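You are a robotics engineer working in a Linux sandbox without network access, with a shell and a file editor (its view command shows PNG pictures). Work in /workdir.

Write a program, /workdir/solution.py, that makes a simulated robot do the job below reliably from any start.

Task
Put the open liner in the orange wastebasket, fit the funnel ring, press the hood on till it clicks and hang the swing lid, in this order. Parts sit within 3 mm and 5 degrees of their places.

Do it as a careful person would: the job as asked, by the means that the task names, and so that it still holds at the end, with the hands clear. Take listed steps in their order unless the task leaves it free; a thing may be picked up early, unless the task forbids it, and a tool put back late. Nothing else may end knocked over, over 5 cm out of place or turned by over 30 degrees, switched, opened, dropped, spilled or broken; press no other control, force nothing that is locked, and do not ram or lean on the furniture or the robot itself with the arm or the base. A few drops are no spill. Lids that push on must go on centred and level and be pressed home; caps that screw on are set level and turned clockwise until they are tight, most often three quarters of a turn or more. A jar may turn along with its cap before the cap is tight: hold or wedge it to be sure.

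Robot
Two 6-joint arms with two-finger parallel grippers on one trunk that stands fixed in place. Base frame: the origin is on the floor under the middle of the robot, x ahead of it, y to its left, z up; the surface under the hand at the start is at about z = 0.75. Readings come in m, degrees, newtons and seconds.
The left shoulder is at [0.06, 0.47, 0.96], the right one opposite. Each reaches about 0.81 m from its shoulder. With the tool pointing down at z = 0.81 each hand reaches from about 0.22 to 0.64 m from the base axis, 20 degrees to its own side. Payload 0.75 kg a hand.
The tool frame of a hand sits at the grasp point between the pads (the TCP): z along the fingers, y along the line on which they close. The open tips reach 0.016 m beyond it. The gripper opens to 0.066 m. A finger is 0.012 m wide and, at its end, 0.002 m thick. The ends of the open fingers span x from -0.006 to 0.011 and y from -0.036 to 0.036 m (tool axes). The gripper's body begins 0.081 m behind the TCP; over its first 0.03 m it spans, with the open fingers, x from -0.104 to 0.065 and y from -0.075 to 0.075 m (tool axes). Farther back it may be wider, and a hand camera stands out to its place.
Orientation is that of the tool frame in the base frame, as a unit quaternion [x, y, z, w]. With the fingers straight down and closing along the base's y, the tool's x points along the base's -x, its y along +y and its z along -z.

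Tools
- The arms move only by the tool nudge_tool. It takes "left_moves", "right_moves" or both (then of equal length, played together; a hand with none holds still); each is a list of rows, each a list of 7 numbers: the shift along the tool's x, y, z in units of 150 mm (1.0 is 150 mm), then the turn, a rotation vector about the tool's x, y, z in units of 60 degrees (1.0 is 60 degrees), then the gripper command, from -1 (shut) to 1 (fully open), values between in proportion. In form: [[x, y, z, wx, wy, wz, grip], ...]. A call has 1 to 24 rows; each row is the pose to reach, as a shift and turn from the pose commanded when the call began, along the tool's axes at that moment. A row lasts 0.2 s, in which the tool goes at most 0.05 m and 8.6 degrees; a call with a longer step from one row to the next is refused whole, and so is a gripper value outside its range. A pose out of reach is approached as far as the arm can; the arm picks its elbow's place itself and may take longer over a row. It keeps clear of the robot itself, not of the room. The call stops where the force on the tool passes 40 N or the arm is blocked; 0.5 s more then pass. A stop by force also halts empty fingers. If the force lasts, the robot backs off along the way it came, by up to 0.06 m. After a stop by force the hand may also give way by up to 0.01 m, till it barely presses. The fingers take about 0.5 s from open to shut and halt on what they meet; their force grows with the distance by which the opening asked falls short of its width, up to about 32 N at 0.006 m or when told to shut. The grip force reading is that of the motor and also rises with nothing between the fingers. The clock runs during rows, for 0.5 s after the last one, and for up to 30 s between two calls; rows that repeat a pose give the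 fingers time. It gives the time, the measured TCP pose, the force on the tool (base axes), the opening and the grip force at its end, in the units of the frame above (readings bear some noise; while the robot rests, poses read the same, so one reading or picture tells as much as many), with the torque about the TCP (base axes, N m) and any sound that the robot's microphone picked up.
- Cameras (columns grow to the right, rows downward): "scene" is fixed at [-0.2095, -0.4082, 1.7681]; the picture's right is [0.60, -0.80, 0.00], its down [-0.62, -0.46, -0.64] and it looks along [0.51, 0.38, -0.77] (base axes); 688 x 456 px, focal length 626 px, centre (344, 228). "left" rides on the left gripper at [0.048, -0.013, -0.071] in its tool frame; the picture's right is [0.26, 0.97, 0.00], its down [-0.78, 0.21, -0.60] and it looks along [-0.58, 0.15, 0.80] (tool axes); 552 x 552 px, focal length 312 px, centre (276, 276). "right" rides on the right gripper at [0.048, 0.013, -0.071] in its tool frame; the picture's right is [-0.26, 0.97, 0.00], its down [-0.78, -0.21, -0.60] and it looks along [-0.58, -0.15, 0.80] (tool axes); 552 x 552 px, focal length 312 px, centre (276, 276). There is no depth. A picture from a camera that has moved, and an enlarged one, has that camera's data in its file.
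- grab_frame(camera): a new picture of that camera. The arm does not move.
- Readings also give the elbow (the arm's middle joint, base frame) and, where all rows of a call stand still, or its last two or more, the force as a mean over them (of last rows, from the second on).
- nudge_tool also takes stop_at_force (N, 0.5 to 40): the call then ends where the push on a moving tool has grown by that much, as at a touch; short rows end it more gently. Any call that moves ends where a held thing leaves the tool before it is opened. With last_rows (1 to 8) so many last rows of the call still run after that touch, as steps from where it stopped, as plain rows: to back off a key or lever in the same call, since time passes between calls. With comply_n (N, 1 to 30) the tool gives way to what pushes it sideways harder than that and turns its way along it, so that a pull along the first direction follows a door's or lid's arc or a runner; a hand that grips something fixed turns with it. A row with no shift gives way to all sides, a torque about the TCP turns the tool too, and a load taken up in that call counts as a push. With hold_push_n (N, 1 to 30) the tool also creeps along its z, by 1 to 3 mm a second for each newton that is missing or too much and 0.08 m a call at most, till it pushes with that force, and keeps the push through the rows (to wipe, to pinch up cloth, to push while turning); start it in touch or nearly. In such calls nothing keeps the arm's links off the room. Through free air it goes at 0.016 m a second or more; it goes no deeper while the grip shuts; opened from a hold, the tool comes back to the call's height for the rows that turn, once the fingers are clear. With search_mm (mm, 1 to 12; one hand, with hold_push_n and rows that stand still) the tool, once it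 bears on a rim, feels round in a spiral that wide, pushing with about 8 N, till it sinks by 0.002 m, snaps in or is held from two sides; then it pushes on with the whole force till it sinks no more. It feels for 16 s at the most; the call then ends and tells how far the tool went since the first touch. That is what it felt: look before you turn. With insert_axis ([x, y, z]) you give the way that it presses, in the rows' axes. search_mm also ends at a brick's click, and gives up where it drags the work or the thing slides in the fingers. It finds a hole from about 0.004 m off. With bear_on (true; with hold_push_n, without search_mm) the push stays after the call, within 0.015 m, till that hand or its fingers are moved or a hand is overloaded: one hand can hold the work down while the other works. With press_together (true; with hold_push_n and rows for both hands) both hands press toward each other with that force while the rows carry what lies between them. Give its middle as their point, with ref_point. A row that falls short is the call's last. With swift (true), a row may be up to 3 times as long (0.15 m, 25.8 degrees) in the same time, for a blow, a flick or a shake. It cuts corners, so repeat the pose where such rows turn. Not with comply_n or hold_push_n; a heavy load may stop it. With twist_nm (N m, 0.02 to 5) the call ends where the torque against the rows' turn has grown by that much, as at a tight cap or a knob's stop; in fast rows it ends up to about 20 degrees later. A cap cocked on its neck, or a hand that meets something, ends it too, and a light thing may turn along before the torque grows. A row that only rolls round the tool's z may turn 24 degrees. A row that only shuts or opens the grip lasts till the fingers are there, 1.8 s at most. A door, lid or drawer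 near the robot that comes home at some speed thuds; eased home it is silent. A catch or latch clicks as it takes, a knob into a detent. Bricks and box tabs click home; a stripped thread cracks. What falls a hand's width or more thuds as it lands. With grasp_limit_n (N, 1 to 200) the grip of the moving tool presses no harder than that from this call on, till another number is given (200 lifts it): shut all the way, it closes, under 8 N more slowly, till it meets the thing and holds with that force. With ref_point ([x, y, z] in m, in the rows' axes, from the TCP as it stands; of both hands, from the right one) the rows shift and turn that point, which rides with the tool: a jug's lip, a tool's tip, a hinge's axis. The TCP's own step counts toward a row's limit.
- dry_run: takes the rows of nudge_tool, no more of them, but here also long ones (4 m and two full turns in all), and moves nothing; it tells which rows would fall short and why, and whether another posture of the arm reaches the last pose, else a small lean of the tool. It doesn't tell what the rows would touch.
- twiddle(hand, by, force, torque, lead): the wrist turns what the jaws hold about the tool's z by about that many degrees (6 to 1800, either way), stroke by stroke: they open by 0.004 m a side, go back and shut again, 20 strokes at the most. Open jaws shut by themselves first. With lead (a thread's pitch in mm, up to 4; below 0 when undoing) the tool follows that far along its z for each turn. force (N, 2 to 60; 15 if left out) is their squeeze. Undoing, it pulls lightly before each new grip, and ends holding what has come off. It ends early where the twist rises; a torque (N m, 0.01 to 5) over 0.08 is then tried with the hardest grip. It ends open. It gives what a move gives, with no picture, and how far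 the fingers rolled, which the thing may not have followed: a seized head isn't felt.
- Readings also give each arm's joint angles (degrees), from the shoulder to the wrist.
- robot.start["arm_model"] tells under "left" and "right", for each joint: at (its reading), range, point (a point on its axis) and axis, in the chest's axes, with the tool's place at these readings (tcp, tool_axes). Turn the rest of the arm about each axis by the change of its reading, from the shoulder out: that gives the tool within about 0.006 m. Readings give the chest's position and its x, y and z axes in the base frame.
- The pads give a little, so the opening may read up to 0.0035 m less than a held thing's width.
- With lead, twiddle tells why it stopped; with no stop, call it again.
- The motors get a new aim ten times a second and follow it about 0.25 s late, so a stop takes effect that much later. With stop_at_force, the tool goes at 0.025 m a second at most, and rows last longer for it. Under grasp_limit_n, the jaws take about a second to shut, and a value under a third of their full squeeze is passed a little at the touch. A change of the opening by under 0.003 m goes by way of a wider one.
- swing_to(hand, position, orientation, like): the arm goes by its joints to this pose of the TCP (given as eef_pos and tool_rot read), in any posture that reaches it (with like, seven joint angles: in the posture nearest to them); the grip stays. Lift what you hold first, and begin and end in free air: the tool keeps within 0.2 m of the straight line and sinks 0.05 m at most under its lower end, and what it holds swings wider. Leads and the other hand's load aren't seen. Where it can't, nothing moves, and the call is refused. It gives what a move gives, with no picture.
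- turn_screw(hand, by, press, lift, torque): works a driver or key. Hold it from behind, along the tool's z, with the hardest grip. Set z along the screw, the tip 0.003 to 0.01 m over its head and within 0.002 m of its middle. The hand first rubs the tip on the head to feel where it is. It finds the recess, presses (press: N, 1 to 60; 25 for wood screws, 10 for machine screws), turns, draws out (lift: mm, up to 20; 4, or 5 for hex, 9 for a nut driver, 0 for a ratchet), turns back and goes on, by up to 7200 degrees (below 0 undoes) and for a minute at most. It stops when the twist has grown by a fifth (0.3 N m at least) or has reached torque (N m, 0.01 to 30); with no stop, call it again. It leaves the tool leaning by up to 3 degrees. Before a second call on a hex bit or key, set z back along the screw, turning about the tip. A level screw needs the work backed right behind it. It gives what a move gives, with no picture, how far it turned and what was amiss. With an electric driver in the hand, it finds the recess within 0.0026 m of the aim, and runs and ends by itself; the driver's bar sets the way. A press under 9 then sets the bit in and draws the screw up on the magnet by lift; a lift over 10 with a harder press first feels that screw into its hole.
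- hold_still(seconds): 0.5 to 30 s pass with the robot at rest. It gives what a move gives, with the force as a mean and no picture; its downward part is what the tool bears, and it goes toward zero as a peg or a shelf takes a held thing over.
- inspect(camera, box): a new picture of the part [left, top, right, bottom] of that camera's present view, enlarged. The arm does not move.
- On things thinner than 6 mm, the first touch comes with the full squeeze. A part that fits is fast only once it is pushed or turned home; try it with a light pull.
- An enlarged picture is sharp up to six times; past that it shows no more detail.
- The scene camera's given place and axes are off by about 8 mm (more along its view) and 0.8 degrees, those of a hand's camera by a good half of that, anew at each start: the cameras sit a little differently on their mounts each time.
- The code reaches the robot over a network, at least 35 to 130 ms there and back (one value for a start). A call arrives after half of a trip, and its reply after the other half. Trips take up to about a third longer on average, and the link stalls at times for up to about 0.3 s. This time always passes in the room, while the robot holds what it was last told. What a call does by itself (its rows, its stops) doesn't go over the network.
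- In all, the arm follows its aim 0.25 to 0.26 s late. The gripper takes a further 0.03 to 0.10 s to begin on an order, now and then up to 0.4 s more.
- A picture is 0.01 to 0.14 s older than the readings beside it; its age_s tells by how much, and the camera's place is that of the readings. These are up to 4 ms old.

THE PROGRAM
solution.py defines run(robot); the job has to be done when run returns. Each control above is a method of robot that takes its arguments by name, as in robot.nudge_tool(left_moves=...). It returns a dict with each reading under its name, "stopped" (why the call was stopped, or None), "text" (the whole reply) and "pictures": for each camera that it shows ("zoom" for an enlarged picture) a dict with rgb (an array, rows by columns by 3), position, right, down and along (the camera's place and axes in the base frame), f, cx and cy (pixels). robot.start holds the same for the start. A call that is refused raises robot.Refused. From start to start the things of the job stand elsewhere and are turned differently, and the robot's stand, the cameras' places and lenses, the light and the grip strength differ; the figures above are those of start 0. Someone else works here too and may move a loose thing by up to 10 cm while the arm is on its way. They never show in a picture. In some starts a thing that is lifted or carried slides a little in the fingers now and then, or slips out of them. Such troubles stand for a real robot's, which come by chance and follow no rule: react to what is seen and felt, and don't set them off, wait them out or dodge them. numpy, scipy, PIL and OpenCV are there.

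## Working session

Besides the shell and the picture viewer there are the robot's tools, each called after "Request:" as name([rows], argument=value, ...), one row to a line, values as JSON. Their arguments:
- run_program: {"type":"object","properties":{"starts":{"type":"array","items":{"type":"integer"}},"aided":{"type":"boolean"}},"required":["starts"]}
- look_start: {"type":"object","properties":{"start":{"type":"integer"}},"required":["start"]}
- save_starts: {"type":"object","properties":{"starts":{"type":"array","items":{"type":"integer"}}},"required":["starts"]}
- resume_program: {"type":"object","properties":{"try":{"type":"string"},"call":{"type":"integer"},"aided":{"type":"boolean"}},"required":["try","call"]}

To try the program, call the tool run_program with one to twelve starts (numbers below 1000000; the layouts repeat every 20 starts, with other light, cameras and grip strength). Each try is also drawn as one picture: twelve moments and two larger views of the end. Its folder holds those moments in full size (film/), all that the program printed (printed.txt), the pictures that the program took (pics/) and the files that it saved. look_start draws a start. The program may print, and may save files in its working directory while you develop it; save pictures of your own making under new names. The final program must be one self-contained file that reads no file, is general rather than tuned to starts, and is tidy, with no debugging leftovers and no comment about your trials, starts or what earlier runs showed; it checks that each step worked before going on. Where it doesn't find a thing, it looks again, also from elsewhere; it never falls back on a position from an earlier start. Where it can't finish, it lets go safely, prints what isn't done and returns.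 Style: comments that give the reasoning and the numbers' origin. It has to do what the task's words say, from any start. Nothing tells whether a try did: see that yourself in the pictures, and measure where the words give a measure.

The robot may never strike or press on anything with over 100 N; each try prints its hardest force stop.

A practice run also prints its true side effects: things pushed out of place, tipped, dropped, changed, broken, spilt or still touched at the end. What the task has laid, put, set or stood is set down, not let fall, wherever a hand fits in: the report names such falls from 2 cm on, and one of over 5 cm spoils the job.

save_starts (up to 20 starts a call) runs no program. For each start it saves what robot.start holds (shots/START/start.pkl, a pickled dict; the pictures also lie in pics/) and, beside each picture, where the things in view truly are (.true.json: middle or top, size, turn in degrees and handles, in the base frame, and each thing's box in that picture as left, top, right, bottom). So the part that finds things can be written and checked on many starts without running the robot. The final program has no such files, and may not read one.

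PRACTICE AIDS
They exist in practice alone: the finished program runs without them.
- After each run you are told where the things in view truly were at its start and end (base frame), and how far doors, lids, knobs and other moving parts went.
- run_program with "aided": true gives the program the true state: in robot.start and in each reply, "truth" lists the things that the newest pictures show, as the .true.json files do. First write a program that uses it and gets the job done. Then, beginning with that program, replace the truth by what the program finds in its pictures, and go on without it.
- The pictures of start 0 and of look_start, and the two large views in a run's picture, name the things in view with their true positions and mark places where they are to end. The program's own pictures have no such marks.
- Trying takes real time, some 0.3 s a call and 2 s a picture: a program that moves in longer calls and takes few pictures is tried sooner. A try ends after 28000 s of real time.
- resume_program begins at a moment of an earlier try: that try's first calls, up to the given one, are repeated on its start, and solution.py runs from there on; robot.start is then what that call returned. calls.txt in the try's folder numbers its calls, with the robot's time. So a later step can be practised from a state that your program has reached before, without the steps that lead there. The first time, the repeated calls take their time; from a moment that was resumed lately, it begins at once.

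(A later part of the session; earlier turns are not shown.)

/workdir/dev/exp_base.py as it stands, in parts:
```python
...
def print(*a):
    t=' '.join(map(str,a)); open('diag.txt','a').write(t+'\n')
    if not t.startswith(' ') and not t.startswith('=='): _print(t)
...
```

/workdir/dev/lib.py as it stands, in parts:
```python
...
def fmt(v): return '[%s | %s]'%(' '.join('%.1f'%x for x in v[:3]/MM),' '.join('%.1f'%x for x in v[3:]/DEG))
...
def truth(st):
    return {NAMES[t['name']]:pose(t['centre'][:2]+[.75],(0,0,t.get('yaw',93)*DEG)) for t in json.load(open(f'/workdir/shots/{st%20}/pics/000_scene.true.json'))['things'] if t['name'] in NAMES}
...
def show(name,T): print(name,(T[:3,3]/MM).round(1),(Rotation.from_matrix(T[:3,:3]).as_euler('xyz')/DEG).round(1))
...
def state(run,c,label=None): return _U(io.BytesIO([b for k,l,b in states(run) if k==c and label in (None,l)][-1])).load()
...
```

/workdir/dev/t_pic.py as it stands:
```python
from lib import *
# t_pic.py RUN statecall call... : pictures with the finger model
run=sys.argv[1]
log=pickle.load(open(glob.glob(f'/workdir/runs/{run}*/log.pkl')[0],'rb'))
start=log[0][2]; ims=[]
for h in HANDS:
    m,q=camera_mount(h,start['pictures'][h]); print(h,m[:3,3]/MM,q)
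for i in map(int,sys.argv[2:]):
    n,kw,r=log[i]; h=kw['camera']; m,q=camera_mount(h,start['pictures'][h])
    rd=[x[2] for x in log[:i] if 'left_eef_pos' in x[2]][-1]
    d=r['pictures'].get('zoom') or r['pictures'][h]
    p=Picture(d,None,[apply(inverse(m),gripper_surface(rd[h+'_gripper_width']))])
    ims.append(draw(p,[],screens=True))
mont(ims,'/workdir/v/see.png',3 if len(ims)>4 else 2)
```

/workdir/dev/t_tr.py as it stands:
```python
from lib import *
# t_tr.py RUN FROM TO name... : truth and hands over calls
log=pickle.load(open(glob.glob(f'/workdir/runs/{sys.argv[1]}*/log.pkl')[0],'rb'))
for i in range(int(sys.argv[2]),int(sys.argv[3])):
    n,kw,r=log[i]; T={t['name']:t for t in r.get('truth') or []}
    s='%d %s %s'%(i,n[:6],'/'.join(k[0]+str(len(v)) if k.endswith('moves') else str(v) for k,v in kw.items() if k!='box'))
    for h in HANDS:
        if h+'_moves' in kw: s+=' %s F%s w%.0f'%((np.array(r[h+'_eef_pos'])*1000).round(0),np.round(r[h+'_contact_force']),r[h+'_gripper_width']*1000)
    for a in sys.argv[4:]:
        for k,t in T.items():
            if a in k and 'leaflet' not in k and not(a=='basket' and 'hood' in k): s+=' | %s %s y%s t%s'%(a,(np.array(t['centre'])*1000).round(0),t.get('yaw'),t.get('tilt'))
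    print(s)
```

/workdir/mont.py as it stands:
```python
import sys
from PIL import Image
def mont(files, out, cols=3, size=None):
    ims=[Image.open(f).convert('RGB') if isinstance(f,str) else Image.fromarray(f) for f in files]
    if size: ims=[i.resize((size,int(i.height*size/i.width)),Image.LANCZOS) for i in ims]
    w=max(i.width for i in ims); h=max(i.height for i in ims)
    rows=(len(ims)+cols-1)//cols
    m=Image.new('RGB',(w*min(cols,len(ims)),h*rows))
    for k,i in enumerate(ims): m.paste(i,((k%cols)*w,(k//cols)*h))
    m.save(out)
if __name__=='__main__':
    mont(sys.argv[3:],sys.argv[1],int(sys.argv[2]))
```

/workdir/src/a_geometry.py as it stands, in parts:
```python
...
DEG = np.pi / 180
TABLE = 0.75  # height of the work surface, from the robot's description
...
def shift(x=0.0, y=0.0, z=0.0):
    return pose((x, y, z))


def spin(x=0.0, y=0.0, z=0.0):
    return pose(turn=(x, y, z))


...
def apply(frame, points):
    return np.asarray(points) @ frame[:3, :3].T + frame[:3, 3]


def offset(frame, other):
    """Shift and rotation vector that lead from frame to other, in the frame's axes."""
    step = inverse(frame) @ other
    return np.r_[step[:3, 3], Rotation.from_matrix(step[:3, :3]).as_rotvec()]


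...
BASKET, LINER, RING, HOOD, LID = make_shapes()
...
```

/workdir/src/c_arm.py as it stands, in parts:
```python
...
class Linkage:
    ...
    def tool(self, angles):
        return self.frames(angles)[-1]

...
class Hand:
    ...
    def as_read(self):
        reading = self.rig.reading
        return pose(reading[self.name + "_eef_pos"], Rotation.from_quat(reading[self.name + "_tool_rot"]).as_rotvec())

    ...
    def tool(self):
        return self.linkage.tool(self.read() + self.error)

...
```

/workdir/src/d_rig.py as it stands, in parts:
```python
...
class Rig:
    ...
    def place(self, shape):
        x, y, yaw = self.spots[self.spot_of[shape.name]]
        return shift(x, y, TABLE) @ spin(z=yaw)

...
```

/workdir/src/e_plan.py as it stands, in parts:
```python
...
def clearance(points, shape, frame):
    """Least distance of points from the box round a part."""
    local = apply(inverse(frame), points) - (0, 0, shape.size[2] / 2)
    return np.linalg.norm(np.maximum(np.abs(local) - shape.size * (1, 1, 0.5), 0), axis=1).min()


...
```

```bash
cd /workdir/dev && cat > t_x.py <<'E'
from lib import *
job,args=state('039_start163',22,'pick')
p=args[0]; show('src',p.source); show('goal',p.goal)
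for s in (BASKET,LINER,RING,HOOD,LID): show(s.name,job.rig.place(s))
print([ (h.error/DEG).round(2) for h in job.rig.hands])
for h,a,n,seen in job.rig.sightings: print(h.name,n,fmt(offset(shift(*job.rig.spots[n][:2],TABLE)@spin(z=job.rig.spots[n][2]),h.linkage.tool(a+h.error)@seen)))
job,args=state('039_start163',42,'release')
show('tool',job.rig.left.tool()); show('read',job.rig.left.as_read()); show('part',job.rig.left.tool()@job.in_hand)
print(clearance(apply(p.goal,LINER.points),BASKET,job.rig.place(BASKET)))
T=truth(3); print(clearance(apply(p.goal,LINER.points),BASKET,T[BASKET]))
E
python3 t_x.py; head -30 ../runs/039_start163/diag.txt | cut -c1-150; python3 t_tr.py 039_start163 36 48 "open liner" "wastebasket"
```

```text
src [477.7  50.  750. ] [ 0.   0.  93.3]
goal [451.8  50.  750. ] [  0.   0. 160.]
wastebasket [ 489.4 -107.   750. ] [  0.    0.  157.6]
liner [477.7  50.  750. ] [ 0.   0.  93.3]
funnel ring [ 546.4 -331.2  750. ] [ 0.   0.  -3.1]
hood [ 505.7 -544.8  750. ] [  0.   0. 127.]
swing lid [430.4 305.9 750. ] [ 0.   0.  95.2]
[array([ 0.  , -0.74, -0.14,  1.  , -0.12, -0.31]), array([ 0.  ,  0.06, -0.2 , -2.47,  0.04,  0.59])]
left 0 [0.3 -0.1 -0.6 | -0.6 -0.1 -0.1]
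left 0 [0.0 -0.0 -0.9 | -0.6 0.3 0.1]
left 1 [4.7 1.2 0.4 | 0.4 0.1 0.3]
left 1 [-0.4 1.3 -0.8 | -0.1 0.2 -0.1]
left 0 [0.5 0.8 0.5 | -0.2 -0.1 0.1]
left 1 [-3.1 -3.7 -1.4 | 0.4 0.2 -0.2]
left 0 [-0.7 -0.1 1.8 | -0.3 0.2 0.2]
left 0 [-0.2 -0.6 0.0 | -0.3 0.1 -0.2]
right 2 [-0.8 0.3 1.4 | 0.1 0.4 -0.1]
right 3 [-0.4 -1.5 -6.3 | -0.4 -0.1 -0.1]
right 4 [0.0 -1.8 -0.1 | -0.0 0.9 0.1]
right 2 [0.8 -0.3 1.2 | 0.1 0.0 0.1]
right 3 [0.4 1.5 0.8 | -0.4 0.0 0.1]
right 4 [-0.0 2.1 -0.7 | 0.2 0.6 -0.1]
tool [395.8  21.5 883.7] [179.6  23.5 160. ]
read [392.4  22.3 874.7] [179.6  22.2 160.1]
part [449.3  52.8 746.8] [ -0.3  -0.5 160.1]
0.021137190312697538
0.016381885126038304
  seen left swing lid 0 [0.0 0.0 -0.4 | -0.1 0.2 -0.0]
  seen left swing lid 0 [0.5 0.0 -0.5 | -0.3 0.1 0.1]
  seen left liner 1 [0.0 -0.0 -0.0 | 0.6 -0.1 0.0]
  seen left liner 1 [-2.8 0.3 -0.9 | -0.0 0.1 -0.2]
  seen left swing lid 0 [0.5 0.6 0.5 | -0.2 -0.1 0.0]
  seen left liner 1 [-3.7 -3.8 -0.6 | 0.3 0.2 -0.2]
  seen left swing lid 0 [-0.5 -0.1 1.8 | -0.3 0.2 0.1]
  seen left swing lid 0 [-0.2 -0.6 0.0 | -0.3 0.1 -0.2]
  seen right funnel ring 2 [-0.0 -0.0 0.2 | 0.1 0.2 -0.0]
  seen right hood 3 [0.0 0.0 -3.2 | -0.0 0.5 -0.0]
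  seen right wastebasket 4 [0.0 0.0 0.5 | 0.3 0.9 0.0]
  seen right funnel ring 2 [-0.2 -0.1 1.6 | 0.0 -0.0 0.1]
  seen right hood 3 [0.5 1.3 0.7 | -0.4 0.1 0.1]
  seen right wastebasket 4 [-0.0 2.1 -0.7 | 0.2 0.6 -0.1]
  @ 22 complete
== liner ['l 37,46/0 l24 t  67 c12', 'r 60,23/0 l24 t  -2 c15'] 63.9
  @ 22 pick
  confirm 0.87/264 [2.0 -2.0 3.8 | -1.0 0.1 0.4]
  confirm 0.87/247 [1.1 0.8 4.2 | -0.0 0.3 -0.3]
  confirm 0.92/214 [0.5 0.4 1.5 | 0.1 0.3 -0.3]
  landed [-1.0 -0.1 1.7 | -0.3 0.2 0.0]
  width 0.0014 28.0
  @ 42 release
  seen right liner 6 [0.0 0.0 8.7 | -4.8 2.4 0.0]
  relocate 0.92/278 [5.6 -11.5 0.0 | -0.0 -0.0 1.0]
  seen left wastebasket 7 [0.0 -0.0 8.1 | 0.5 0.7 0.0]
  post [ 182. -238.  319.]
  relocate 0.92/323 [3.0 -1.1 0.0 | -0.0 -0.0 0.3]
  seen left wastebasket 7 [-0.3 0.3 6.5 | 0.2 0.4 0.2]
  post [ 348. -145.  444.]
36 nudge_ l4 [424.  91. 887.] F[1. 0. 1.] w1 | open liner [470.  55. 808.] yNone tNone | wastebasket [484. -98. 825.] y159.0 t0
37 nudge_ l6 [422.  92. 917.] F[ 1.  0. -5.] w1 | open liner [460.  58. 830.] yNone tNone | wastebasket [484. -98. 825.] y159.0 t0
38 nudge_ l10 [ 423.   89. 1054.] F[ 0. -0. -4.] w1 | open liner [458.  50. 967.] yNone tNone | wastebasket [484. -98. 825.] y159.0 t0
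39 nudge_ l16 [ 392.   19. 1065.] F[-6. 11. -5.] w1 | open liner [442.  39. 981.] yNone tNone | wastebasket [484. -98. 825.] y159.0 t0
40 nudge_ l19 [393.  18. 907.] F[-0.  0.  2.] w1 | open liner [428.  29. 893.] yNone tNone | wastebasket [484. -98. 825.] y159.0 t0
41 nudge_ l10 [392.  22. 890.] F[-0.  2. -2.] w1 | open liner [427.  33. 872.] yNone tNone | wastebasket [484. -98. 825.] y159.0 t0
42 nudge_ l10 [392.  22. 875.] F[-1.  2. -1.] w1 | open liner [427.  34. 859.] yNone tNone | wastebasket [484. -98. 825.] y159.0 t0
43 nudge_ l4 [393.  21. 875.] F[-1.  1. -1.] w3 | open liner [421.  32. 848.] yNone tNone | wastebasket [484. -98. 825.] y159.0 t0
44 nudge_ l13 [393.  21. 899.] F[ 4. -6. -0.] w3 | open liner [421.  32. 869.] yNone tNone | wastebasket [484. -98. 825.] y159.0 t0
45 nudge_ l3 [391.  24. 902.] F[ 0. -0. -5.] w3 | open liner [424.  32. 871.] yNone tNone | wastebasket [484. -98. 825.] y159.0 t0
46 nudge_ l20 [ 243.  446. 1137.] F[ 4. -1.  4.] w14 | open liner [391.  66. 798.] yNone tNone
47 nudge_ l8 [ 296.  414. 1156.] F[-4.  2. -5.] w66 | open liner [391.  66. 798.] yNone tNone
```

```bash
cd /workdir && cat src/a_geometry.py | sed -n 60,245p
```

```text
def heading(frame):
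    return np.arctan2(frame[1, 0], frame[0, 0])


def same_way(frame, like):
    """The pose, or its half turn (after which all parts look the same), whichever is nearer to like."""
    return frame if frame[:3, 0] @ like[:3, 0] > 0 else frame @ spin(z=np.pi)


def about(point, turn):
    """A turn by a rotation vector about a point."""
    return pose(point, turn) @ shift(*-np.asarray(point))


def unit(vectors):
    return vectors / np.maximum(np.linalg.norm(vectors, axis=-1, keepdims=True), 1e-12)


def dot(a, b):
    return (a * b).sum(-1)


# ---------------------------------------------------------------- shapes

def outline(half_x, half_y, z, radius=0):
    """Level rectangle, with rounded corners if a radius is given."""
    points = []
    for k, (sx, sy) in enumerate(((1, 1), (-1, 1), (-1, -1), (1, -1))):
        for angle in np.linspace(k, k + 1, 5 if radius else 1) * np.pi / 2:
            points.append((sx * (half_x - radius) + radius * np.cos(angle),
                           sy * (half_y - radius) + radius * np.sin(angle), z))
    return points


def skin(*loops):
    """Triangles that join each closed loop to the next."""
    return [triangle for a, b in zip(loops, loops[1:]) for i in range(len(a))
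            for triangle in ((a[i - 1], a[i], b[i]), (a[i - 1], b[i], b[i - 1]))]


def cap(loop):
    return [(loop[0], a, b) for a, b in zip(loop[1:], loop[2:])]


def slab(x0, x1, top, bottom):
    """Prism along x; top and bottom give the y >= 0 half of its symmetric section."""
    top, bottom = ([(-y, z) for y, z in half[::-1] if y > 0] + half for half in (top, bottom))
    ends = [[(x, y, z) for y, z in top + bottom[::-1]] for x in (x0, x1)]
    return skin(*ends) + [triangle for e in ends for i in range(len(top) - 1)
                          for triangle in cap([e[i], e[i + 1], e[-2 - i], e[-1 - i]])]


def rod(x0, x1, z, radius):
    ends = [[(x, radius * np.cos(a), z + radius * np.sin(a))
             for a in np.arange(14) * np.pi / 7] for x in (x0, x1)]
    return skin(*ends) + cap(ends[1])


def behind(triangles, eye, points):
    """Which points have a triangle between them and the eye."""
    rays, corners = points - eye, triangles - eye
    sides = np.cross(corners, np.roll(corners, -1, 1))
    volume = dot(sides[:, 0], corners[:, 2])
    a, b, c = (rays @ (sides[:, k] * np.sign(volume)[:, None]).T for k in range(3))
    # A point's own faces must not count, so the last 0.4 mm of the ray are left out.
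    reach = 1 - 0.4 * MM / np.linalg.norm(rays, axis=1, keepdims=True)
    return ((a > 0) & (b > 0) & (c > 0) & (np.abs(volume) < (a + b + c) * reach)).any(1)


class Shape:
    """A part's surface and points every 3 mm along its edges.

    The origin is the middle of the part's foot, x runs along its long side. `painted` are the
    faces that show the part's colour from above; `slack` is how far the real part may differ.
    The arguments are in mm.
    """

    def __init__(self, name, colour, triangles, painted=None, slack=0.6):
        self.name, self.colour, self.slack = name, colour, slack * MM
        self.triangles, self.painted = np.array(triangles) * MM, np.array(painted or triangles) * MM
        self.size = np.abs(self.triangles).max((0, 1))
        wings = {}
        for triangle in self.triangles.round(7):
            for k in range(3):
                ends = tuple(sorted(map(tuple, (triangle[k - 2], triangle[k - 1]))))
                wings.setdefault(ends, []).append(triangle[k])
        samples = []
        for (a, b), tips in wings.items():
            a, span = np.array(a), np.subtract(b, a)
            along, tips = unit(span), np.array([tips[0], tips[-1]]) - a
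            faces = unit(tips - np.outer(tips @ along, along))
            count = int(np.linalg.norm(span) / (3 * MM) + 0.5)
            if faces[0] @ faces[1] > -0.995:
                samples += [(a + span * (i + 0.5) / count, along, *faces) for i in range(count)]
        self.points, self.along, self.face_a, self.face_b = np.array(samples).transpose(1, 0, 2)
        # The facets of something rounded show as an edge only on the contour.
        self.sharp = dot(self.face_a, self.face_b) > -0.75
        self.tints = np.full(len(self.points), colour, object)

    def joined(self, other, frame, edges=True):
        """The basket's shape with a part fixed on top, whose colour is then the one to look for.

        The basket hides what is under 0.13 m. A ring's edges are dropped once it is covered,
        since the hood may have pushed it.
        """
        both = copy.copy(self)
        both.colour, both.painted = other.colour, apply(frame, other.painted)
        both.painted = both.painted[both.painted[:, :, 2].min(1) > 0.13]
        both.triangles = np.concatenate([self.triangles, apply(frame, other.triangles)])
        both.size = np.abs(both.triangles).max((0, 1))
        added = {"points": apply(frame, other.points), "sharp": other.sharp, "tints": other.tints,
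                 **{name: getattr(other, name) @ frame[:3, :3].T for name in ("along", "face_a", "face_b")}}
        old, new = self.tints != "white", (added["points"][:, 2] > 0.125) & edges
        for name, values in added.items():
            setattr(both, name, np.concatenate([getattr(self, name)[old], values[new]]))
        return both

    def visible(self, eye):
        """Indices of the edge points seen from eye, and which of them lie on a contour."""
        across = np.cross(self.along, self.points - eye)
        contour = dot(across, self.face_a) * dot(across, self.face_b) > 0
        index = np.flatnonzero(contour | self.sharp)
        index = index[~behind(self.triangles, eye, self.points[index])]
        return index, contour[index]


def make_shapes():
    """The five parts. The sizes (mm) were measured by fitting these forms to enlarged pictures."""
    foot, floor = outline(67.6, 54.6, 0, 8), outline(65, 52.5, 4, 5)
    rim = [outline(73.85 + out, 61.35 + out, 148.7 + up, 7.4 + out)
           for out, up in 1.5 * np.array([(np.cos(a), np.sin(a)) for a in np.linspace(0, np.pi, 6)])]
    basket = cap(foot) + cap(floor) + skin(foot, *rim, floor)
    heel = [outline(60.5 - inset, 46.8 - inset, z, 3.5 - inset) for inset, z in ((2.5, 0), (0.7, 0.7), (0, 2.5))]
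    mouth = outline(60.8, 47.5, 132, 3.5)
    liner = cap(heel[0]) + skin(*heel, mouth)
    section = [outline(*corner) for corner in (
        (75, 62.5, 25), (66.2, 53.7, 25), (66.2, 53.7, 22.5), (67.3, 54.8, 22.49),
        (44.5, 32.3, 0.8), (46.4, 34.4, 0), (69.3, 56.8, 22.5), (75, 62.5, 22.5))]
    ring, flange = skin(*section, section[0]), skin(*section[:2])
    section = [outline(*corner) for corner in (
        (79.2, 66.7, 0), (79.1, 66.6, 18), (59.2, 49.5, 18), (59.2, 49.5, 15.5),
        (76.5, 64, 15.5), (76.5, 64, 0))]
    gable = [(3.1, 46.3), (3.11, 51), (7.8, 56.8), (55.5, 18.01)]
    hood = skin(*section, section[0])
    lid = (slab(-58.2, 58.2, [(0, 30.8), (46, 2.6)], [(0, 27), (44.8, 0)])
           + slab(-21.6, 21.6, [(2.7, 44.2)], [(2.7, 29)]))
    for side in (1, -1):
        hood += slab(side * 59.3, side * 64.2, gable, [(y, 18) for y, _ in gable])
        lid += rod(side * 58.2, side * 68, 28.9, 2.4)
    return (Shape("wastebasket", "orange", basket), Shape("liner", "black", liner, liner + cap(mouth), slack=1.6),
            Shape("funnel ring", "white", ring, flange), Shape("hood", "slate", hood),
            Shape("swing lid", "orange", lid))


BASKET, LINER, RING, HOOD, LID = make_shapes()
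# The liner as seen from straight above: its mouth is wrinkled, but a patch on its floor shows sharply.
LINER_FLOOR = Shape("liner", "black", cap(outline(46, 33, 2, 5)), slack=1.6)
LINER_FLOOR.triangles, LINER_FLOOR.painted, LINER_FLOOR.size = LINER.triangles, LINER.painted, LINER.size

TIP = shift(3 * MM, 0, 16 * MM)  # middle of the fingers' end in the tool frame
# Points on the gripper's hull: the body as the robot's description gives it, fingers, camera and wrist.
HULL = np.array([(x, y, z) for x in (-0.104, -0.02, 0.065) for y in (-0.075, 0, 0.075) for z in (-0.081, -0.111)]
                + [(x, y, -0.036) for x in (-0.023, 0.021) for y in (-0.045, 0.045)]
                + [(0.06, 0, -0.06), (0, 0, -0.16), (0, 0, -0.21)])
# More closely set points on what faces the work: the fingers' rail, the body and the camera's front.
UNDERSIDE = np.concatenate([np.linspace((x0, side * y, z0), (x1, side * y, z1), 8) for side in (-1, 0, 1) for x0, x1, y, z0, z1 in (
    (-34, 21, 75, -72, -72), (-104, -34, 30, -81, -81), (30, 66, 32, -84, -57))]) * MM
# A finger's outline as its own camera sees it, in the tool frame with y counted from the
# pad: the back, the end and the front edge. Triangulated from pictures at several openings.
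FINGER_EDGES = np.array([[(15.4, 16.4, -18), (9.1, 2.1, 14)],
                         [(7.6, 0.4, 16), (-0.9, 0.4, 16)],
                         [(-3.1, 0.7, 11), (-15.6, 4.1, -25)]]) * MM


def gripper_surface(opening):
    """Triangles that wrap the fingers and the hand a little generously, in the tool frame."""
    def section(x0, x1, y0, y1, z):
        return [(x0, y0, z), (x1, y0, z), (x1, y1, z), (x0, y1, z)]

    finger = [section(-3.5, 10, -0.7, 3, 17.3), section(-15.5, 17, 0, 18.5, -18),
              section(-23, 21, 0, 32, -36), section(-34, 21, 0, 42, -72)]
    finger = np.array(skin(*finger) + cap(finger[0])) + (0, opening / 2 / MM, 0)
    body = [section(-34, 21, -75, 75, -72), section(-45, 30, -75, 75, -115),
            section(-30, 30, -30, 30, -116), section(-30, 30, -30, 30, -220)]
    return np.concatenate([finger, finger * (1, -1, 1), skin(*body) + cap(body[0])]) * MM
```

```bash
cd /workdir && cat src/b_vision.py
```

```text
# ---------------------------------------------------------------- pictures

def sample(image, pixels):
    """Bilinear lookup; pixels has the shape (rows, columns, 2)."""
    return cv2.remap(image, pixels.astype(np.float32), None, cv2.INTER_LINEAR,
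                     borderMode=cv2.BORDER_REPLICATE)


def soft_step(value, low, high):
    """-1 up to low, +1 from high on."""
    return np.clip(2 * (value - low) / (high - low) - 1, -1, 1)


class Body:
    """Something whose pose is estimated: a camera, or a part with its shape.

    `doubt` holds the standard deviations of the pose along and about its own axes.
    """

    def __init__(self, frame, doubt, shape=None):
        self.pose, self.doubt, self.shape = frame, np.array(doubt, float), shape


STANDING = (0.05, 0.05, 0.2 * MM, 0.1 * DEG, 0.1 * DEG, 0.5)  # free only on its support
FIXED = (0.01 * MM,) * 3 + (0.01 * DEG,) * 3
WIDE_SEARCH = (30, 18, 11, 7, 5, 3, 2.5)


class Picture:
    """A picture, its camera, and the grippers (triangles in the camera's frame) that hide things."""

    def __init__(self, data, camera, screens=()):
        self.rgb, self.camera, self.screens = data["rgb"], camera, list(screens)
        self.focal = data["f"]
        self.centre = np.array([data["cx"], data["cy"]]) - 0.5  # pixel centres are whole numbers
        self.limit = np.array(self.rgb.shape[1::-1])
        # The root evens out the noise and lifts edges in the dark parts.
        root = cv2.GaussianBlur(np.sqrt(self.rgb.astype(np.float32) / 255 + 0.01), (0, 0), 0.9)
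        self.slope = [cv2.Sobel(root, cv2.CV_32F, *order) / 8 for order in ((1, 0), (0, 1))]
        self.noise = float(np.median(np.linalg.norm(self.slope[0], axis=2)))
        self.colours = {}

    def pixels(self, points):
        """Points of the camera's frame in the picture."""
        return self.centre + self.focal * points[..., :2] / np.maximum(points[..., 2:], 1 * MM)

    def paint(self, triangles, scale=1.0, corner=(0, 0), size=None):
        """Mask of triangles (camera frame), scaled and cut out from corner on."""
        size = np.ceil(self.limit * scale).astype(int) if size is None else size
        mask = np.zeros(size[::-1], np.uint8)
        corners = (self.pixels(triangles) + 0.5) * scale - 0.5 - corner
        for triangle in np.round(np.clip(corners, -1e5, 1e5) * 8).astype(np.int32):
            cv2.fillConvexPoly(mask, triangle, 1, shift=3)
        return mask

    def colour(self, name):
        """Map from -1 to 1 of how much a pixel looks like the named colour."""
        if not self.colours:
            rgb = cv2.GaussianBlur(self.rgb.astype(np.float32), (0, 0), 1.2) + 4
            # The light's cast and strength come from the grey table: it fills most of the
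            # picture's dull (chroma under 0.3) and not dark pixels.
            light = rgb.mean(2)
            dull = (np.ptp(rgb, axis=2) < 0.3 * rgb.max(2)) & (light > 0.6 * np.percentile(light, 85))
            rgb /= np.median(rgb[dull], 0) if dull.any() else light.mean()
            red, green, blue = rgb.transpose(2, 0, 1)
            light = rgb.mean(2)
            around = cv2.medianBlur(np.uint8(np.clip(light * 120, 0, 255)), 41) / np.float32(120)
            self.colours = {
                "orange": np.minimum(soft_step(np.log(red / green), 0.12, 0.4), soft_step(red, 0.2, 0.4)),
                "black": -soft_step(red, 0.45, 0.8),
                "slate": np.minimum(soft_step(np.log(blue / red), 0.03, 0.2), -soft_step(blue, 1.0, 1.3)),
                "white": np.minimum(soft_step(light / np.maximum(around, 0.85), 1.0, 1.2),
                                    -soft_step(np.abs(np.log(red / blue)), 0.2, 0.4))}
        return self.colours[name]

    def scale(self, body):
        """Pixels for a metre at the body."""
        return self.focal / np.linalg.norm(apply(body.pose, (0, 0, 0.8 * body.shape.size[2])) - self.camera.pose[:3, 3])

    def grain(self, body):
        """The unit in which the body's edges are judged: a pixel, or more if it is close or enlarged."""
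        return max(1.0, body.shape.slack * self.scale(body) / 1.3)

    def uncertainty(self, body):
        """By how many pixels the doubts about body and camera may put an edge off."""
        spreads = np.array([body.doubt[0], body.doubt[3:].max() * body.shape.size.max() / 2, self.camera.doubt[0]])
        return np.linalg.norm([*spreads * self.scale(body), self.camera.doubt[3] * self.focal])

    def edges(self, body, others, reach, vote=False):
        """Looks for the body's edges within reach pixels of where its pose puts them.

        Returns the edge points that should show (body frame), the edges' normals in the
        picture, the pixels found, their weights (0: none found) and the contour flags.
        """
        shape, view = body.shape, inverse(self.camera.pose) @ body.pose
        index, contour = shape.visible(inverse(view)[:3, 3])
        points = apply(view, shape.points[index])
        pixels = self.pixels(points)
        along, inward = (unit(self.pixels(apply(view, shape.points[index] + 0.1 * MM * way[index])) - pixels)
                         for way in (shape.along, shape.face_a + shape.face_b))
        normal = along[:, ::-1] * (-1, 1)
        normal *= np.where(dot(normal, inward) > 0, -1, 1)[:, None]
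        shown = (points[:, 2] > 0.02) & ((pixels > 3) & (pixels < self.limit - 4)).all(1)
        # An edge that only just peeps out from behind something would be taken for that thing's edge.
        beside = points + 3 * shape.slack * np.c_[normal, np.zeros(len(normal))]
        for screen in self.screens + [apply(inverse(self.camera.pose) @ other.pose, other.shape.triangles)
                                      for other in others if other is not body]:
            for spots in (points, beside):
                shown[shown] = ~behind(screen, np.zeros(3), spots[shown])
        index, contour, pixels, along, normal = (values[shown] for values in (index, contour, pixels, along, normal))
        if not len(index):
            return np.zeros((0, 3)), pixels, pixels, np.zeros(0), contour
        steps = np.arange(-reach, reach + 0.25, 0.5)
        line = pixels[:, None] + normal[:, None] * steps[:, None]
        # Three parallel lines are averaged, against the grain.
        slope = np.stack([sum(sample(s, line + k * along[:, None]) for k in (-2, 0, 2)) / 3
                          for s in self.slope], -1)
        strength, stray = (np.linalg.norm(dot(slope, way[:, None, None]), axis=2) for way in (normal, along))
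        middle = strength[:, 1:-1]
        peak = ((middle > strength[:, :-2]) & (middle >= strength[:, 2:])
                & (middle > 2.5 * stray[:, 1:-1]) & (middle > 0.002 + 1.5 * self.noise))
        merit = peak * np.minimum(middle / 0.03, 1)  # an edge counts fully from a slope of 0.03 a pixel on
        # On a contour, an edge at which the part's colour ends counts thrice as much as a shadow's or a glint's.
        for tint in set(shape.tints[index]):
            mine = contour & (shape.tints[index] == tint)
            drop = sum(np.sign(k) * sample(self.colour(tint), line[:, 1:-1] - k * normal[:, None]) for k in (-4, -2, 2, 4))
            merit[mine] *= np.clip(drop[mine] / 3, 0, 1) * 0.67 + 0.33
        # Rims have edges side by side, and the nearest one is often the wrong one. So a wide search
        # first lets all points vote for a common shift, and then takes the edges nearest to that.
        expected, spread = np.zeros((len(index), 1)), reach
        if vote:
            shifts = np.array(list(itertools.product(np.linspace(-0.8, 0.8, 21) * reach, repeat=2)))
            shifts = shifts[np.linalg.norm(shifts, axis=1) < 0.81 * reach]
            nearness = np.exp(-(np.subtract.outer(steps[1:-1], steps) / (0.15 * reach)) ** 2)
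            ballots = (merit[:, :, None] * nearness[None]).max(1) * np.where(contour, 1, 0.5)[:, None]
            votes = np.take_along_axis(ballots, np.round(2 * (normal @ shifts.T + reach)).astype(int), 1).sum(0)
            expected = normal @ shifts[np.argmax(votes * (1 - 0.1 * dot(shifts, shifts) / reach ** 2))][:, None]
            spread = reach / 2
        merit = merit * np.exp(-2 * ((steps[1:-1] - expected) / spread) ** 2)
        best, rows = merit.argmax(1) + 1, np.arange(len(index))
        a, b, c = (strength[rows, best + k] for k in (-1, 0, 1))
        distance = steps[best] + np.clip(0.25 * (a - c) / np.minimum(a - 2 * b + c, -1e-9), -0.5, 0.5)
        weight = (merit.max(1) > 0) * np.minimum(b / 0.03, 1)
        return shape.points[index], normal, pixels + normal * distance[:, None], weight, contour

    def support(self, body, others=()):
        """Share of the body's contour that an edge confirms, and how many points show."""
        points, normal, found, weight, contour = self.edges(body, others, 3 * self.grain(body))
        miss = dot(self.pixels(apply(inverse(self.camera.pose) @ body.pose, points)) - found, normal)
        hits = (weight > 0) & (np.abs(miss) < 1.3 * self.grain(body))
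        return (hits[contour].mean() if contour.any() else 0.0), int(contour.sum())


def fit(pictures, parts, reaches=WIDE_SEARCH):
    """Moves cameras and parts, each as its doubt allows, till the parts' edges meet the pictures'.

    Gauss-Newton on the distances across the edges, with Cauchy weights against clutter.
    Each entry of reaches is one new search for the edges, that many grains wide if the doubts
    call for as much.
    """
    bodies = list({id(b): b for b in [p.camera for p in pictures] + list(parts)}.values())
    slot = {id(body): slice(6 * k, 6 * k + 6) for k, body in enumerate(bodies)}
    priors = [body.pose for body in bodies]
    stiffness = np.concatenate([body.doubt for body in bodies]) ** -2.0
    for reach in reaches:
        matches = []
        for picture, part in itertools.product(pictures, parts):
            grain = picture.grain(part)
            width = min(reach * grain, max(3 * grain, 2.5 * picture.uncertainty(part)))
            matches.append((picture, part, grain, width, picture.edges(part, parts, width, vote=width > 5 * grain)))
        for _ in range(3):
            hessian = np.diag(stiffness)
            gradient = stiffness * np.concatenate([offset(a, b.pose) for a, b in zip(priors, bodies)])
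            for picture, part, grain, width, (points, normal, found, weight, contour) in matches:
                view = inverse(picture.camera.pose) @ part.pose
                seen = apply(view, points)
                miss = dot(picture.pixels(seen) - found, normal)
                pull = np.c_[normal, -dot(normal, seen[:, :2]) / seen[:, 2]] * picture.focal / seen[:, 2:]
                own = pull @ view[:3, :3]
                jacobian = np.zeros((len(points), len(gradient)))
                jacobian[:, slot[id(picture.camera)]] = -np.c_[pull, np.cross(seen, pull)]
                jacobian[:, slot[id(part)]] = np.c_[own, np.cross(points, own)]
                # Neighbouring points err alike, so each counts as a reading good to 2 grains only.
                trust = weight * np.where(contour, 1, 0.5) / (1 + (4 * miss / width) ** 2) / (2 * grain) ** 2
                hessian += jacobian.T @ (jacobian * trust[:, None])
                gradient += jacobian.T @ (miss * trust)
            step = -np.linalg.solve(hessian, gradient)
            for body in bodies:
                body.pose = moved(body.pose, step[slot[id(body)]])


def agreement(pictures, body, others):
    """Share of the body's contour, over all pictures, that an edge confirms."""
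    shares, counts = np.array([picture.support(body, others) for picture in pictures]).T
    return shares @ counts / max(counts.sum(), 1)


def guesses(picture, shape, rests, region, count=4):
    """The poses on the table at which the shape's colour and outline suit the picture best.

    A mask of the shape, ringed by a band that should have another colour, is slid over
    the colour map at a third of the size. Perspective changes the mask, so it is drawn
    anew for each 7 cm cell of the region ((x0, x1), (y0, y1)) and each 15 degrees.
    """
    scale, margin, cell = 1 / 3, 150, 0.07
    colour = cv2.resize(picture.colour(shape.colour), None, fx=scale, fy=scale, interpolation=cv2.INTER_AREA)
    for screen in picture.screens:
        colour[picture.paint(screen, scale, size=np.array(colour.shape[::-1])) > 0] = 0
    colour = np.pad(colour, margin)
    to_camera, found = inverse(picture.camera.pose), []
    axes = [np.linspace(low + cell / 2, high - cell / 2, max(1, round((high - low) / cell)))
            for low, high in region]
    for (x, y), rest in itertools.product(itertools.product(*axes), rests):
        top = apply(shift(x, y, TABLE) @ rest, shape.painted.reshape(-1, 3))
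        middle = apply(to_camera, np.array([x, y, top[:, 2].mean()]))
        spot = picture.pixels(middle)
        if middle[2] < 0.1 or (spot < 0).any() or (spot > picture.limit).any():
            continue
        slide = int(0.7 * cell * picture.focal * scale / middle[2]) + 1
        for yaw in np.arange(0, 180 if rest[2, 2] ** 2 > 0.99 else 360, 15) * DEG:
            view = to_camera @ shift(x, y, TABLE) @ spin(z=yaw) @ rest
            pixels = picture.pixels(apply(view, shape.triangles.reshape(-1, 3))) * scale
            corner = np.floor(pixels.min(0)).astype(int) - 5
            size = np.ceil(pixels.max(0)).astype(int) + 5 - corner
            low, high = corner + margin - slide, corner + margin + size + slide
            if (low < 0).any() or (high > colour.shape[::-1]).any():
                continue
            window = colour[low[1]:high[1], low[0]:high[0]]
            if (window > 0).mean() < 0.03:
                break
            mask = picture.paint(apply(view, shape.painted), scale, corner, size)
            band = cv2.dilate(mask, np.ones((7, 7), np.uint8)) - mask
            score = cv2.matchTemplate(window, np.float32(mask / mask.sum() - band / band.sum()), cv2.TM_CCORR)
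            _, best, _, at = cv2.minMaxLoc(score)
            ray = picture.camera.pose[:3, :3] @ np.r_[
                (spot + (np.array(at) - slide) / scale - picture.centre) / picture.focal, 1]
            eye = picture.camera.pose[:3, 3]
            place = eye + ray * (top[:, 2].mean() - eye[2]) / min(ray[2], -0.05)
            found.append((best / 2, shift(place[0], place[1], TABLE) @ spin(z=yaw) @ rest))
    chosen = []
    for score, frame in sorted(found, key=lambda entry: -entry[0]):
        if score > 0.2 and len(chosen) < count and all(
                np.linalg.norm(frame[:3, 3] - other[:3, 3]) > 0.03 or abs(frame[:3, 0] @ other[:3, 0]) < 0.85
                or frame[:3, 2] @ other[:3, 2] < 0.85 for other in chosen):
            chosen.append(frame)
    return chosen


def colour_match(picture, part):
    """How well the part's colour fills its painted faces and ends at their border (up to 1)."""
    mask = picture.paint(apply(inverse(picture.camera.pose) @ part.pose, part.shape.painted))
    band = cv2.dilate(mask, np.ones((13, 13), np.uint8)) - mask
    for screen in picture.screens:
        free = 1 - picture.paint(screen)
        mask, band = mask * free, band * free
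    if not mask.any() or not band.any():
        return 0.0
    colour = picture.colour(part.shape.colour)
    return float(colour[mask > 0].mean() - colour[band > 0].mean()) / 2


def colour_share(picture, part, others):
    """The share of points on the part's painted faces that have its colour, of those that show."""
    to_camera = inverse(picture.camera.pose)
    weights = np.array([mix for mix in itertools.product(range(1, 7), repeat=3) if sum(mix) == 8]) / 8
    points = apply(to_camera @ part.pose, weights @ part.shape.painted).reshape(-1, 3)
    points = points[((picture.pixels(points) > 0) & (picture.pixels(points) < picture.limit)).all(1)]
    for screen in picture.screens + [apply(to_camera @ body.pose, body.shape.triangles) for body in (part, *others)]:
        points = points[~behind(screen, np.zeros(3), points)]
    if not len(points):
        return 0.0
    return (sample(picture.colour(part.shape.colour), picture.pixels(points)[None]) > -0.4).mean()


def recognise(picture, shape, region, expected=(), rests=(np.eye(4),)):
    """The best fit of a shape that lies on the table within the region, or None.

    A thing of like colour, such as the flat spare bag, fits a piece of the contour only, or
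    only if the camera is turned by more than the arm can err. The picture's camera is left at
    the pose that goes with the fit.
    """
    camera, best = picture.camera.pose, (0, None, picture.camera.pose)
    for guess in [*expected, *guesses(picture, shape, rests, region)]:
        picture.camera.pose, part = camera, Body(guess, STANDING, shape)
        fit([picture], [part])
        (support, count), colour = picture.support(part), colour_match(picture, part)
        whole = shape.visible((inverse(part.pose) @ picture.camera.pose)[:3, 3])[1].sum()
        turn = np.linalg.norm(offset(camera, picture.camera.pose)[3:])
        if support > 0.68 and support * count > whole / 2 and colour > 0.35 and turn < 7.5 * DEG:
            best = max(best, (support + colour / 4, part, picture.camera.pose), key=lambda entry: entry[0])
    picture.camera.pose = best[2]
    return best[1]


def camera_mount(hand, data):
    """Pose in the tool frame of a hand's camera, corrected by where its open fingers show.

    The camera sits some mm off its given place; the fingers are the reference that counts.
    data is a picture with fully open fingers; the nominal place is from the robot's description.
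    """
    side = 1 if hand == "left" else -1
    nominal = from_axes((side * 0.2566, 0.9665, 0), (-0.7756, side * 0.206, -0.5968),
                        (-0.5768, side * 0.1529, 0.8025), (0.048, -side * 0.0125, -0.0715))
    picture = Picture(data, None)
    light = cv2.GaussianBlur(np.sqrt(picture.rgb.max(2).astype(np.float32) / 255), (0, 0), 1)
    points, along = [], []
    for finger, ((a, b), count) in itertools.product((1, -1), zip(FINGER_EDGES, (24, 8, 24))):
        points += list((np.linspace(a, b, count) + (0, 0.033, 0)) * (1, finger, 1))
        along += [(b - a) * (finger, 1, finger) / 100] * count
    points, along = np.array(points), np.array(along)

    def project(error, points=points):
        return picture.pixels(apply(inverse(shift(*error[:3]) @ nominal @ spin(*error[3:])), points))

    error = np.zeros(6)
    outward = unit(project(error, points + along) - project(error))[:, ::-1] * (-1, 1)
    grid = np.array(list(itertools.product(range(-12, 13), range(-10, 11), range(-12, 13, 2)))) * MM
    pixels = project(error, points - grid[:, None])
    contrast = sample(light, pixels + 3 * outward) - sample(light, pixels - 3 * outward)
    error[:3] = grid[np.clip(contrast, -0.15, 0.15).mean(1).argmax()]
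    stiffness = np.array((10 * MM,) * 3 + (0.7 * DEG,) * 3) ** -2.0
    for reach in (5, 3, 3):
        steps = np.arange(-reach, reach + 0.1, 0.25)
        line = project(error)[:, None] + outward[:, None] * steps[:, None]
        rise = sample(light, line + 0.75 * outward[:, None]) - sample(light, line - 0.75 * outward[:, None])
        miss = steps[rise.argmax(1)]
        trust = (rise.max(1) > 0.04) / (1 + (3 * miss / reach) ** 2)
        jacobian = np.array([dot(project(error + 1e-5 * e) - project(error), outward) / 1e-5 for e in np.eye(6)])
        error += np.linalg.solve(jacobian * trust @ jacobian.T + np.diag(stiffness),
                                 jacobian @ (trust * miss) - stiffness * error)
    confirmed = (rise.max(1) > 0.04) & (np.abs(miss) < 1.1)
    return shift(*error[:3]) @ nominal @ spin(*error[3:]), confirmed.reshape(2, -1).mean(1).min()
```

```bash
cd /workdir && grep -l "left the tool" runs/*/diag.txt; grep -h -A3 "left the tool" runs/03*/diag.txt | cut -c1-150 | head -30; for r in runs/03[4-9]_*; do awk -v r=$r '/^== liner/{p=$0;f=1} /in hand/&&f{print substr(r,6), p; print "     ", $0; f=0} /^== funnel/{f=0}' $r/diag.txt 2>/dev/null; done | cut -c1-140
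```

```text
runs/014_start9/diag.txt
runs/023_start9/diag.txt
035_start126 == liner ['l 30,46/0 l40 t  18 c17'] 49.5
        in hand [-1.7 18.8 -11.8 | 11.7 0.8 1.2] at [-0.8 17.5 175.8 | 12.1 0.5 1.5] 0.0014
035_start133 == liner ['r -42,46/0 l16 t -82 c9'] 49.4
        in hand [-5.0 17.9 -4.1 | 8.1 0.4 -2.4] at [-3.5 15.1 177.8 | 8.5 -0.1 -2.3] 0.0014
035_start137 == liner ['l 60,-29/0 l16 t 107 c10'] 50.3
        in hand [11.1 1.5 -6.3 | -0.8 -7.1 -1.8] at [9.2 0.7 177.0 | -1.1 -7.6 -1.0] 0.0015
035_start145 == liner ['l 30,46/0 l40 t 999 c22'] 52.8
        in hand [-1.1 14.5 -9.7 | 8.8 2.1 8.7] at [-3.2 14.1 178.2 | 9.2 2.8 9.0] 0.0016
038_start143 == liner ['r 42,46/0 l16 t -59 c8'] 304.6
        in hand [3.7 7.7 2.1 | 5.9 1.2 0.6] at [6.0 6.7 183.7 | 1.7 0.7 1.4] 0.0014
038_start144 == liner ['r -35,46/0 l32 t -95 c19'] 64.8
        in hand [-4.0 30.0 -8.9 | 14.4 -0.4 -5.5] at [-6.8 32.1 174.6 | 14.4 -0.2 -5.2] 0.0013
038_start147 == liner ['l 35,46/0 l32 t  -2 c13'] 47.6
        in hand [-2.7 14.7 -11.1 | 10.6 0.9 0.4] at [-5.1 17.9 174.6 | 10.8 1.0 0.4] 0.0016
038_start149 == liner ['l -48,46/0 l 0 t-107 c2'] 48.2
        in hand [-5.1 2.1 -6.8 | 4.9 1.2 -5.2] at [-7.2 3.1 175.7 | 6.1 0.5 -4.9] 0.0013
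038_start152 == liner ['l 60,-25/0 l24 t -82 c14'] 52.8
        in hand [-27.5 -4.6 -14.7 | 0.4 12.4 1.8] at [-29.9 -5.2 170.6 | -0.1 12.9 2.0] 0.0013
038_start154 == liner ['l 60,-25/0 l24 t -82 c13'] 47.5
        in hand [0.3 -3.8 -13.6 | 1.2 10.2 -0.3] at [-3.3 -3.3 171.2 | 0.6 10.3 -0.4] 0.0014
039_start155 == liner ['l -46,46/0 l 0 t  86 c1', 'r 60,27/0 l16 t -14 c8'] 49.6
        in hand [31.8 11.4 -10.0 | 0.0 -14.7 -7.8] at [34.3 8.7 166.4 | -0.3 -15.4 -7.6] 0.0015
039_start156 == liner ['l 46,46/0 l 0 t -38 c0'] 49.0
        in hand [-1.5 13.6 -5.8 | 6.3 -0.2 -0.6] at [0.1 13.0 176.5 | 5.5 -0.6 0.0] 0.0016
039_start158 == liner ['l -28,46/0 l40 t  72 c23'] 49.9
        in hand [-7.0 -29.0 -14.4 | -14.4 -0.6 -2.3] at [-7.2 -32.9 171.5 | -14.7 -0.7 -2.4] 0.0015
039_start167 == liner ['l 33,46/0 l32 t  -1 c13'] 48.6
        in hand [-3.8 17.3 -9.8 | 10.1 0.6 1.0] at [-3.4 17.9 176.9 | 10.0 0.8 1.3] 0.0015
039_start174 == liner ['l 60,-23/0 l24 t -81 c12'] 50.2
        in hand [-18.4 -0.7 -11.5 | 0.3 11.1 0.9] at [-21.9 -0.4 172.5 | -0.0 11.0 1.1] 0.0014
```

```bash
cd /workdir && for r in runs/0[23]*; do awk -v r=$r '/^== (hood|swing)/{p=$2;f=1} /in hand/&&f{print substr(r,6), p, $0; f=0}' $r/diag.txt 2>/dev/null; done | sed 's/ at .*\]//; s/  */ /g' | cut -c1-140; grep -h "^Trouble" runs/0[23]*/diag.txt | sort | uniq -c
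```

```text
022_start9 hood in hand [-3.2 5.0 -6.5 | -0.9 -0.2 0.2] 0.0044
022_start9 hood in hand [-3.7 4.6 -7.6 | 1.5 -0.5 -0.9] 0.0046
022_start9 hood in hand [-4.9 5.8 -5.8 | -0.5 -0.8 -1.0] 0.0046
022_start9 hood in hand [-5.7 5.1 -5.3 | -0.6 -1.0 -0.5] 0.0046
022_start9 hood in hand [-4.8 3.9 -7.4 | -0.9 -1.6 -0.4] 0.0046
024_start107 hood in hand [2.5 -3.1 -13.3 | -1.5 0.9 0.1] 0.0046
024_start107 swing in hand [-1.6 1.8 -5.2 | 0.8 0.6 -0.5] 0.0048
025_start112 hood in hand [-0.8 -4.9 -3.6 | 1.1 0.1 0.4] 0.0045
026_start115 hood in hand [12.6 -0.3 2.3 | -1.4 -0.6 -0.1] 0.0046
026_start115 hood in hand [11.2 2.3 3.5 | -1.0 -0.4 -0.2] 0.0046
026_start115 swing in hand [-5.9 1.2 -6.8 | -0.0 0.7 0.4] 0.0049
026_start118 hood in hand [-3.6 3.5 0.3 | -0.9 -0.6 -0.2] 0.0044
026_start118 swing in hand [-8.6 6.1 -10.4 | 0.0 4.6 1.3] 0.0048
026_start119 hood in hand [-1.5 1.6 -0.5 | 0.0 -0.7 0.0] 0.0044
026_start119 swing in hand [1.7 1.2 -3.8 | -0.5 -0.0 -0.4] 0.0048
027_start113 hood in hand [-1.6 -4.9 -6.4 | 1.4 -0.3 -0.0] 0.0045
027_start113 swing in hand [1.8 -4.0 -3.1 | 0.1 -0.2 -0.1] 0.0428
027_start121 hood in hand [-4.3 -2.5 -10.7 | 0.0 -0.7 0.1] 0.0045
027_start121 swing in hand [-3.3 0.2 -16.1 | -0.2 -1.3 -0.1] 0.0047
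027_start122 hood in hand [1.6 -0.7 -0.1 | -0.2 0.9 0.1] 0.0046
027_start122 swing in hand [0.4 1.6 -5.0 | 0.3 0.8 -1.3] 0.0049
033_start128 hood in hand [3.4 2.7 -4.1 | -1.5 0.6 0.1] 0.0044
033_start128 swing in hand [1.5 0.0 -10.4 | -0.3 -0.4 -0.1] 0.0428
033_start130 hood in hand [1.0 -2.1 -2.5 | 0.5 0.4 -0.2] 0.0046
033_start130 swing in hand [-1.5 1.9 -7.0 | 0.2 -0.7 0.4] 0.0049
033_start131 hood in hand [3.2 1.8 -1.1 | -0.2 0.8 -0.5] 0.0044
033_start131 swing in hand [-1.4 -0.6 -5.0 | 0.7 0.1 0.0] 0.0048
035_start126 hood in hand [6.7 3.8 -3.9 | -0.4 0.7 0.5] 0.0045
035_start126 hood in hand [6.6 1.5 -2.1 | 0.1 0.4 0.6] 0.0045
035_start126 swing in hand [-1.5 -3.9 -3.4 | 0.4 0.2 -0.6] 0.0048
035_start133 hood in hand [-1.3 -6.9 -4.4 | 0.6 -0.4 0.5] 0.0045
035_start133 swing in hand [0.4 -6.9 -2.9 | 0.4 -0.2 -0.4] 0.0428
035_start137 hood in hand [-2.2 6.4 -2.7 | -0.2 0.1 -1.2] 0.0045
035_start137 swing in hand [3.5 -2.1 -4.7 | 0.1 0.1 -0.8] 0.0428
035_start145 hood in hand [5.7 -3.5 -1.5 | 0.1 -0.6 1.3] 0.0045
035_start145 swing in hand [-12.0 0.2 -7.7 | 0.3 -0.3 -0.9] 0.0051
038_start143 hood in hand [1.5 -8.1 -12.9 | 1.3 0.7 0.3] 0.0046
038_start143 swing in hand [-1.0 6.7 -3.5 | -0.2 0.4 -0.5] 0.0049
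038_start144 hood in hand [-0.4 -7.4 -1.6 | 0.8 -0.7 0.6] 0.0046
038_start144 swing in hand [1.0 -4.0 -4.6 | 0.2 0.3 -1.1] 0.043
038_start147 hood in hand [2.4 3.7 -3.6 | -1.3 0.6 0.3] 0.0046
038_start147 swing in hand [-4.4 -4.6 -4.7 | 0.5 0.3 -0.4] 0.005
038_start149 hood in hand [-4.9 5.7 -1.3 | -0.2 -0.1 0.4] 0.0044
038_start149 swing in hand [3.6 -3.6 -4.1 | -0.0 0.1 -0.1] 0.0049
038_start152 hood in hand [-4.3 -7.3 -1.7 | 0.4 -0.3 0.8] 0.0045
038_start152 swing in hand [-2.7 -7.9 -5.1 | 0.9 0.7 -1.2] 0.043
038_start154 hood in hand [15.2 -9.5 -0.7 | 0.9 -0.8 0.3] 0.0046
038_start154 swing in hand [19.0 -6.6 -7.6 | -0.1 0.4 -0.1] 0.005
039_start155 hood in hand [-1.3 4.1 -1.1 | -0.6 0.0 -0.3] 0.0046
039_start155 swing in hand [-1.2 -1.8 -17.9 | 0.1 5.2 -0.5] 0.0048
039_start156 hood in hand [3.8 -0.2 -0.5 | -0.9 0.7 0.3] 0.0047
039_start156 swing in hand [-3.1 2.3 -3.5 | 0.5 0.6 -0.1] 0.0051
039_start158 hood in hand [-1.6 1.7 -2.4 | -0.2 0.0 -0.3] 0.0043
039_start158 swing in hand [0.2 3.4 -6.8 | 0.0 -0.4 0.9] 0.0047
039_start167 hood in hand [4.4 0.7 -1.4 | -1.2 0.8 0.3] 0.0047
039_start167 swing in hand [-2.6 0.5 -5.8 | 1.1 0.2 -0.5] 0.005
039_start174 hood in hand [-0.7 -5.8 -2.2 | 0.1 -0.3 0.5] 0.0046
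039_start174 swing in hand [2.3 -1.4 -3.6 | -0.4 0.5 -0.2] 0.043
      4 Trouble: a move ended early (out of reach).
      2 Trouble: a move ended early (stopped in row 17 (right hand): the arm was blocked (hand on something outside); the commanded pose is now the measured one).
      1 Trouble: a move ended early (stopped in row 18 (left hand): the held thing left the tool; the commanded pose is now the measured one).
      2 Trouble: a move ended early (stopped in row 18 (right hand): the arm was blocked (hand on something outside); the commanded pose is now the measured one).
      1 Trouble: a move ended early (stopped in row 18 (right hand): the arm was blocked; the commanded pose is now the measured one).
      1 Trouble: a move ended early (stopped in row 9 (right hand): the force on the tool passed its limit at 40 N (the readings are from after the stop); the commanded pose is now the measured one).
      1 Trouble: a pose is out of the right hand's reach.
      4 Trouble: the funnel ring and the basket do not show as they should.
      1 Trouble: the funnel ring is not in the fingers.
      6 Trouble: the funnel ring is not where it was.
      2 Trouble: the hood and the basket do not show as they should.
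      1 Trouble: the hood is not where it was.
      1 Trouble: the liner and the basket do not show as they should.
      1 Trouble: the liner cannot be lined up.
      7 Trouble: the liner is not firmly in the fingers.
      3 Trouble: the liner is not in the fingers.
     13 Trouble: the liner is not where it was.
      1 Trouble: the swing lid is not to be seen.
      1 Trouble: the swing lid is not where it was.
     15 Trouble: the wastebasket is not where it was.
```

```bash
cd /workdir/dev && python3 t_pic.py 039_start163 50 52 61 63
```

```text
left [ 50.12963676 -12.81135509 -76.07436118] 0.6428571428571429
right [ 50.47503028  12.11121939 -74.53079239] 0.8392857142857143
```

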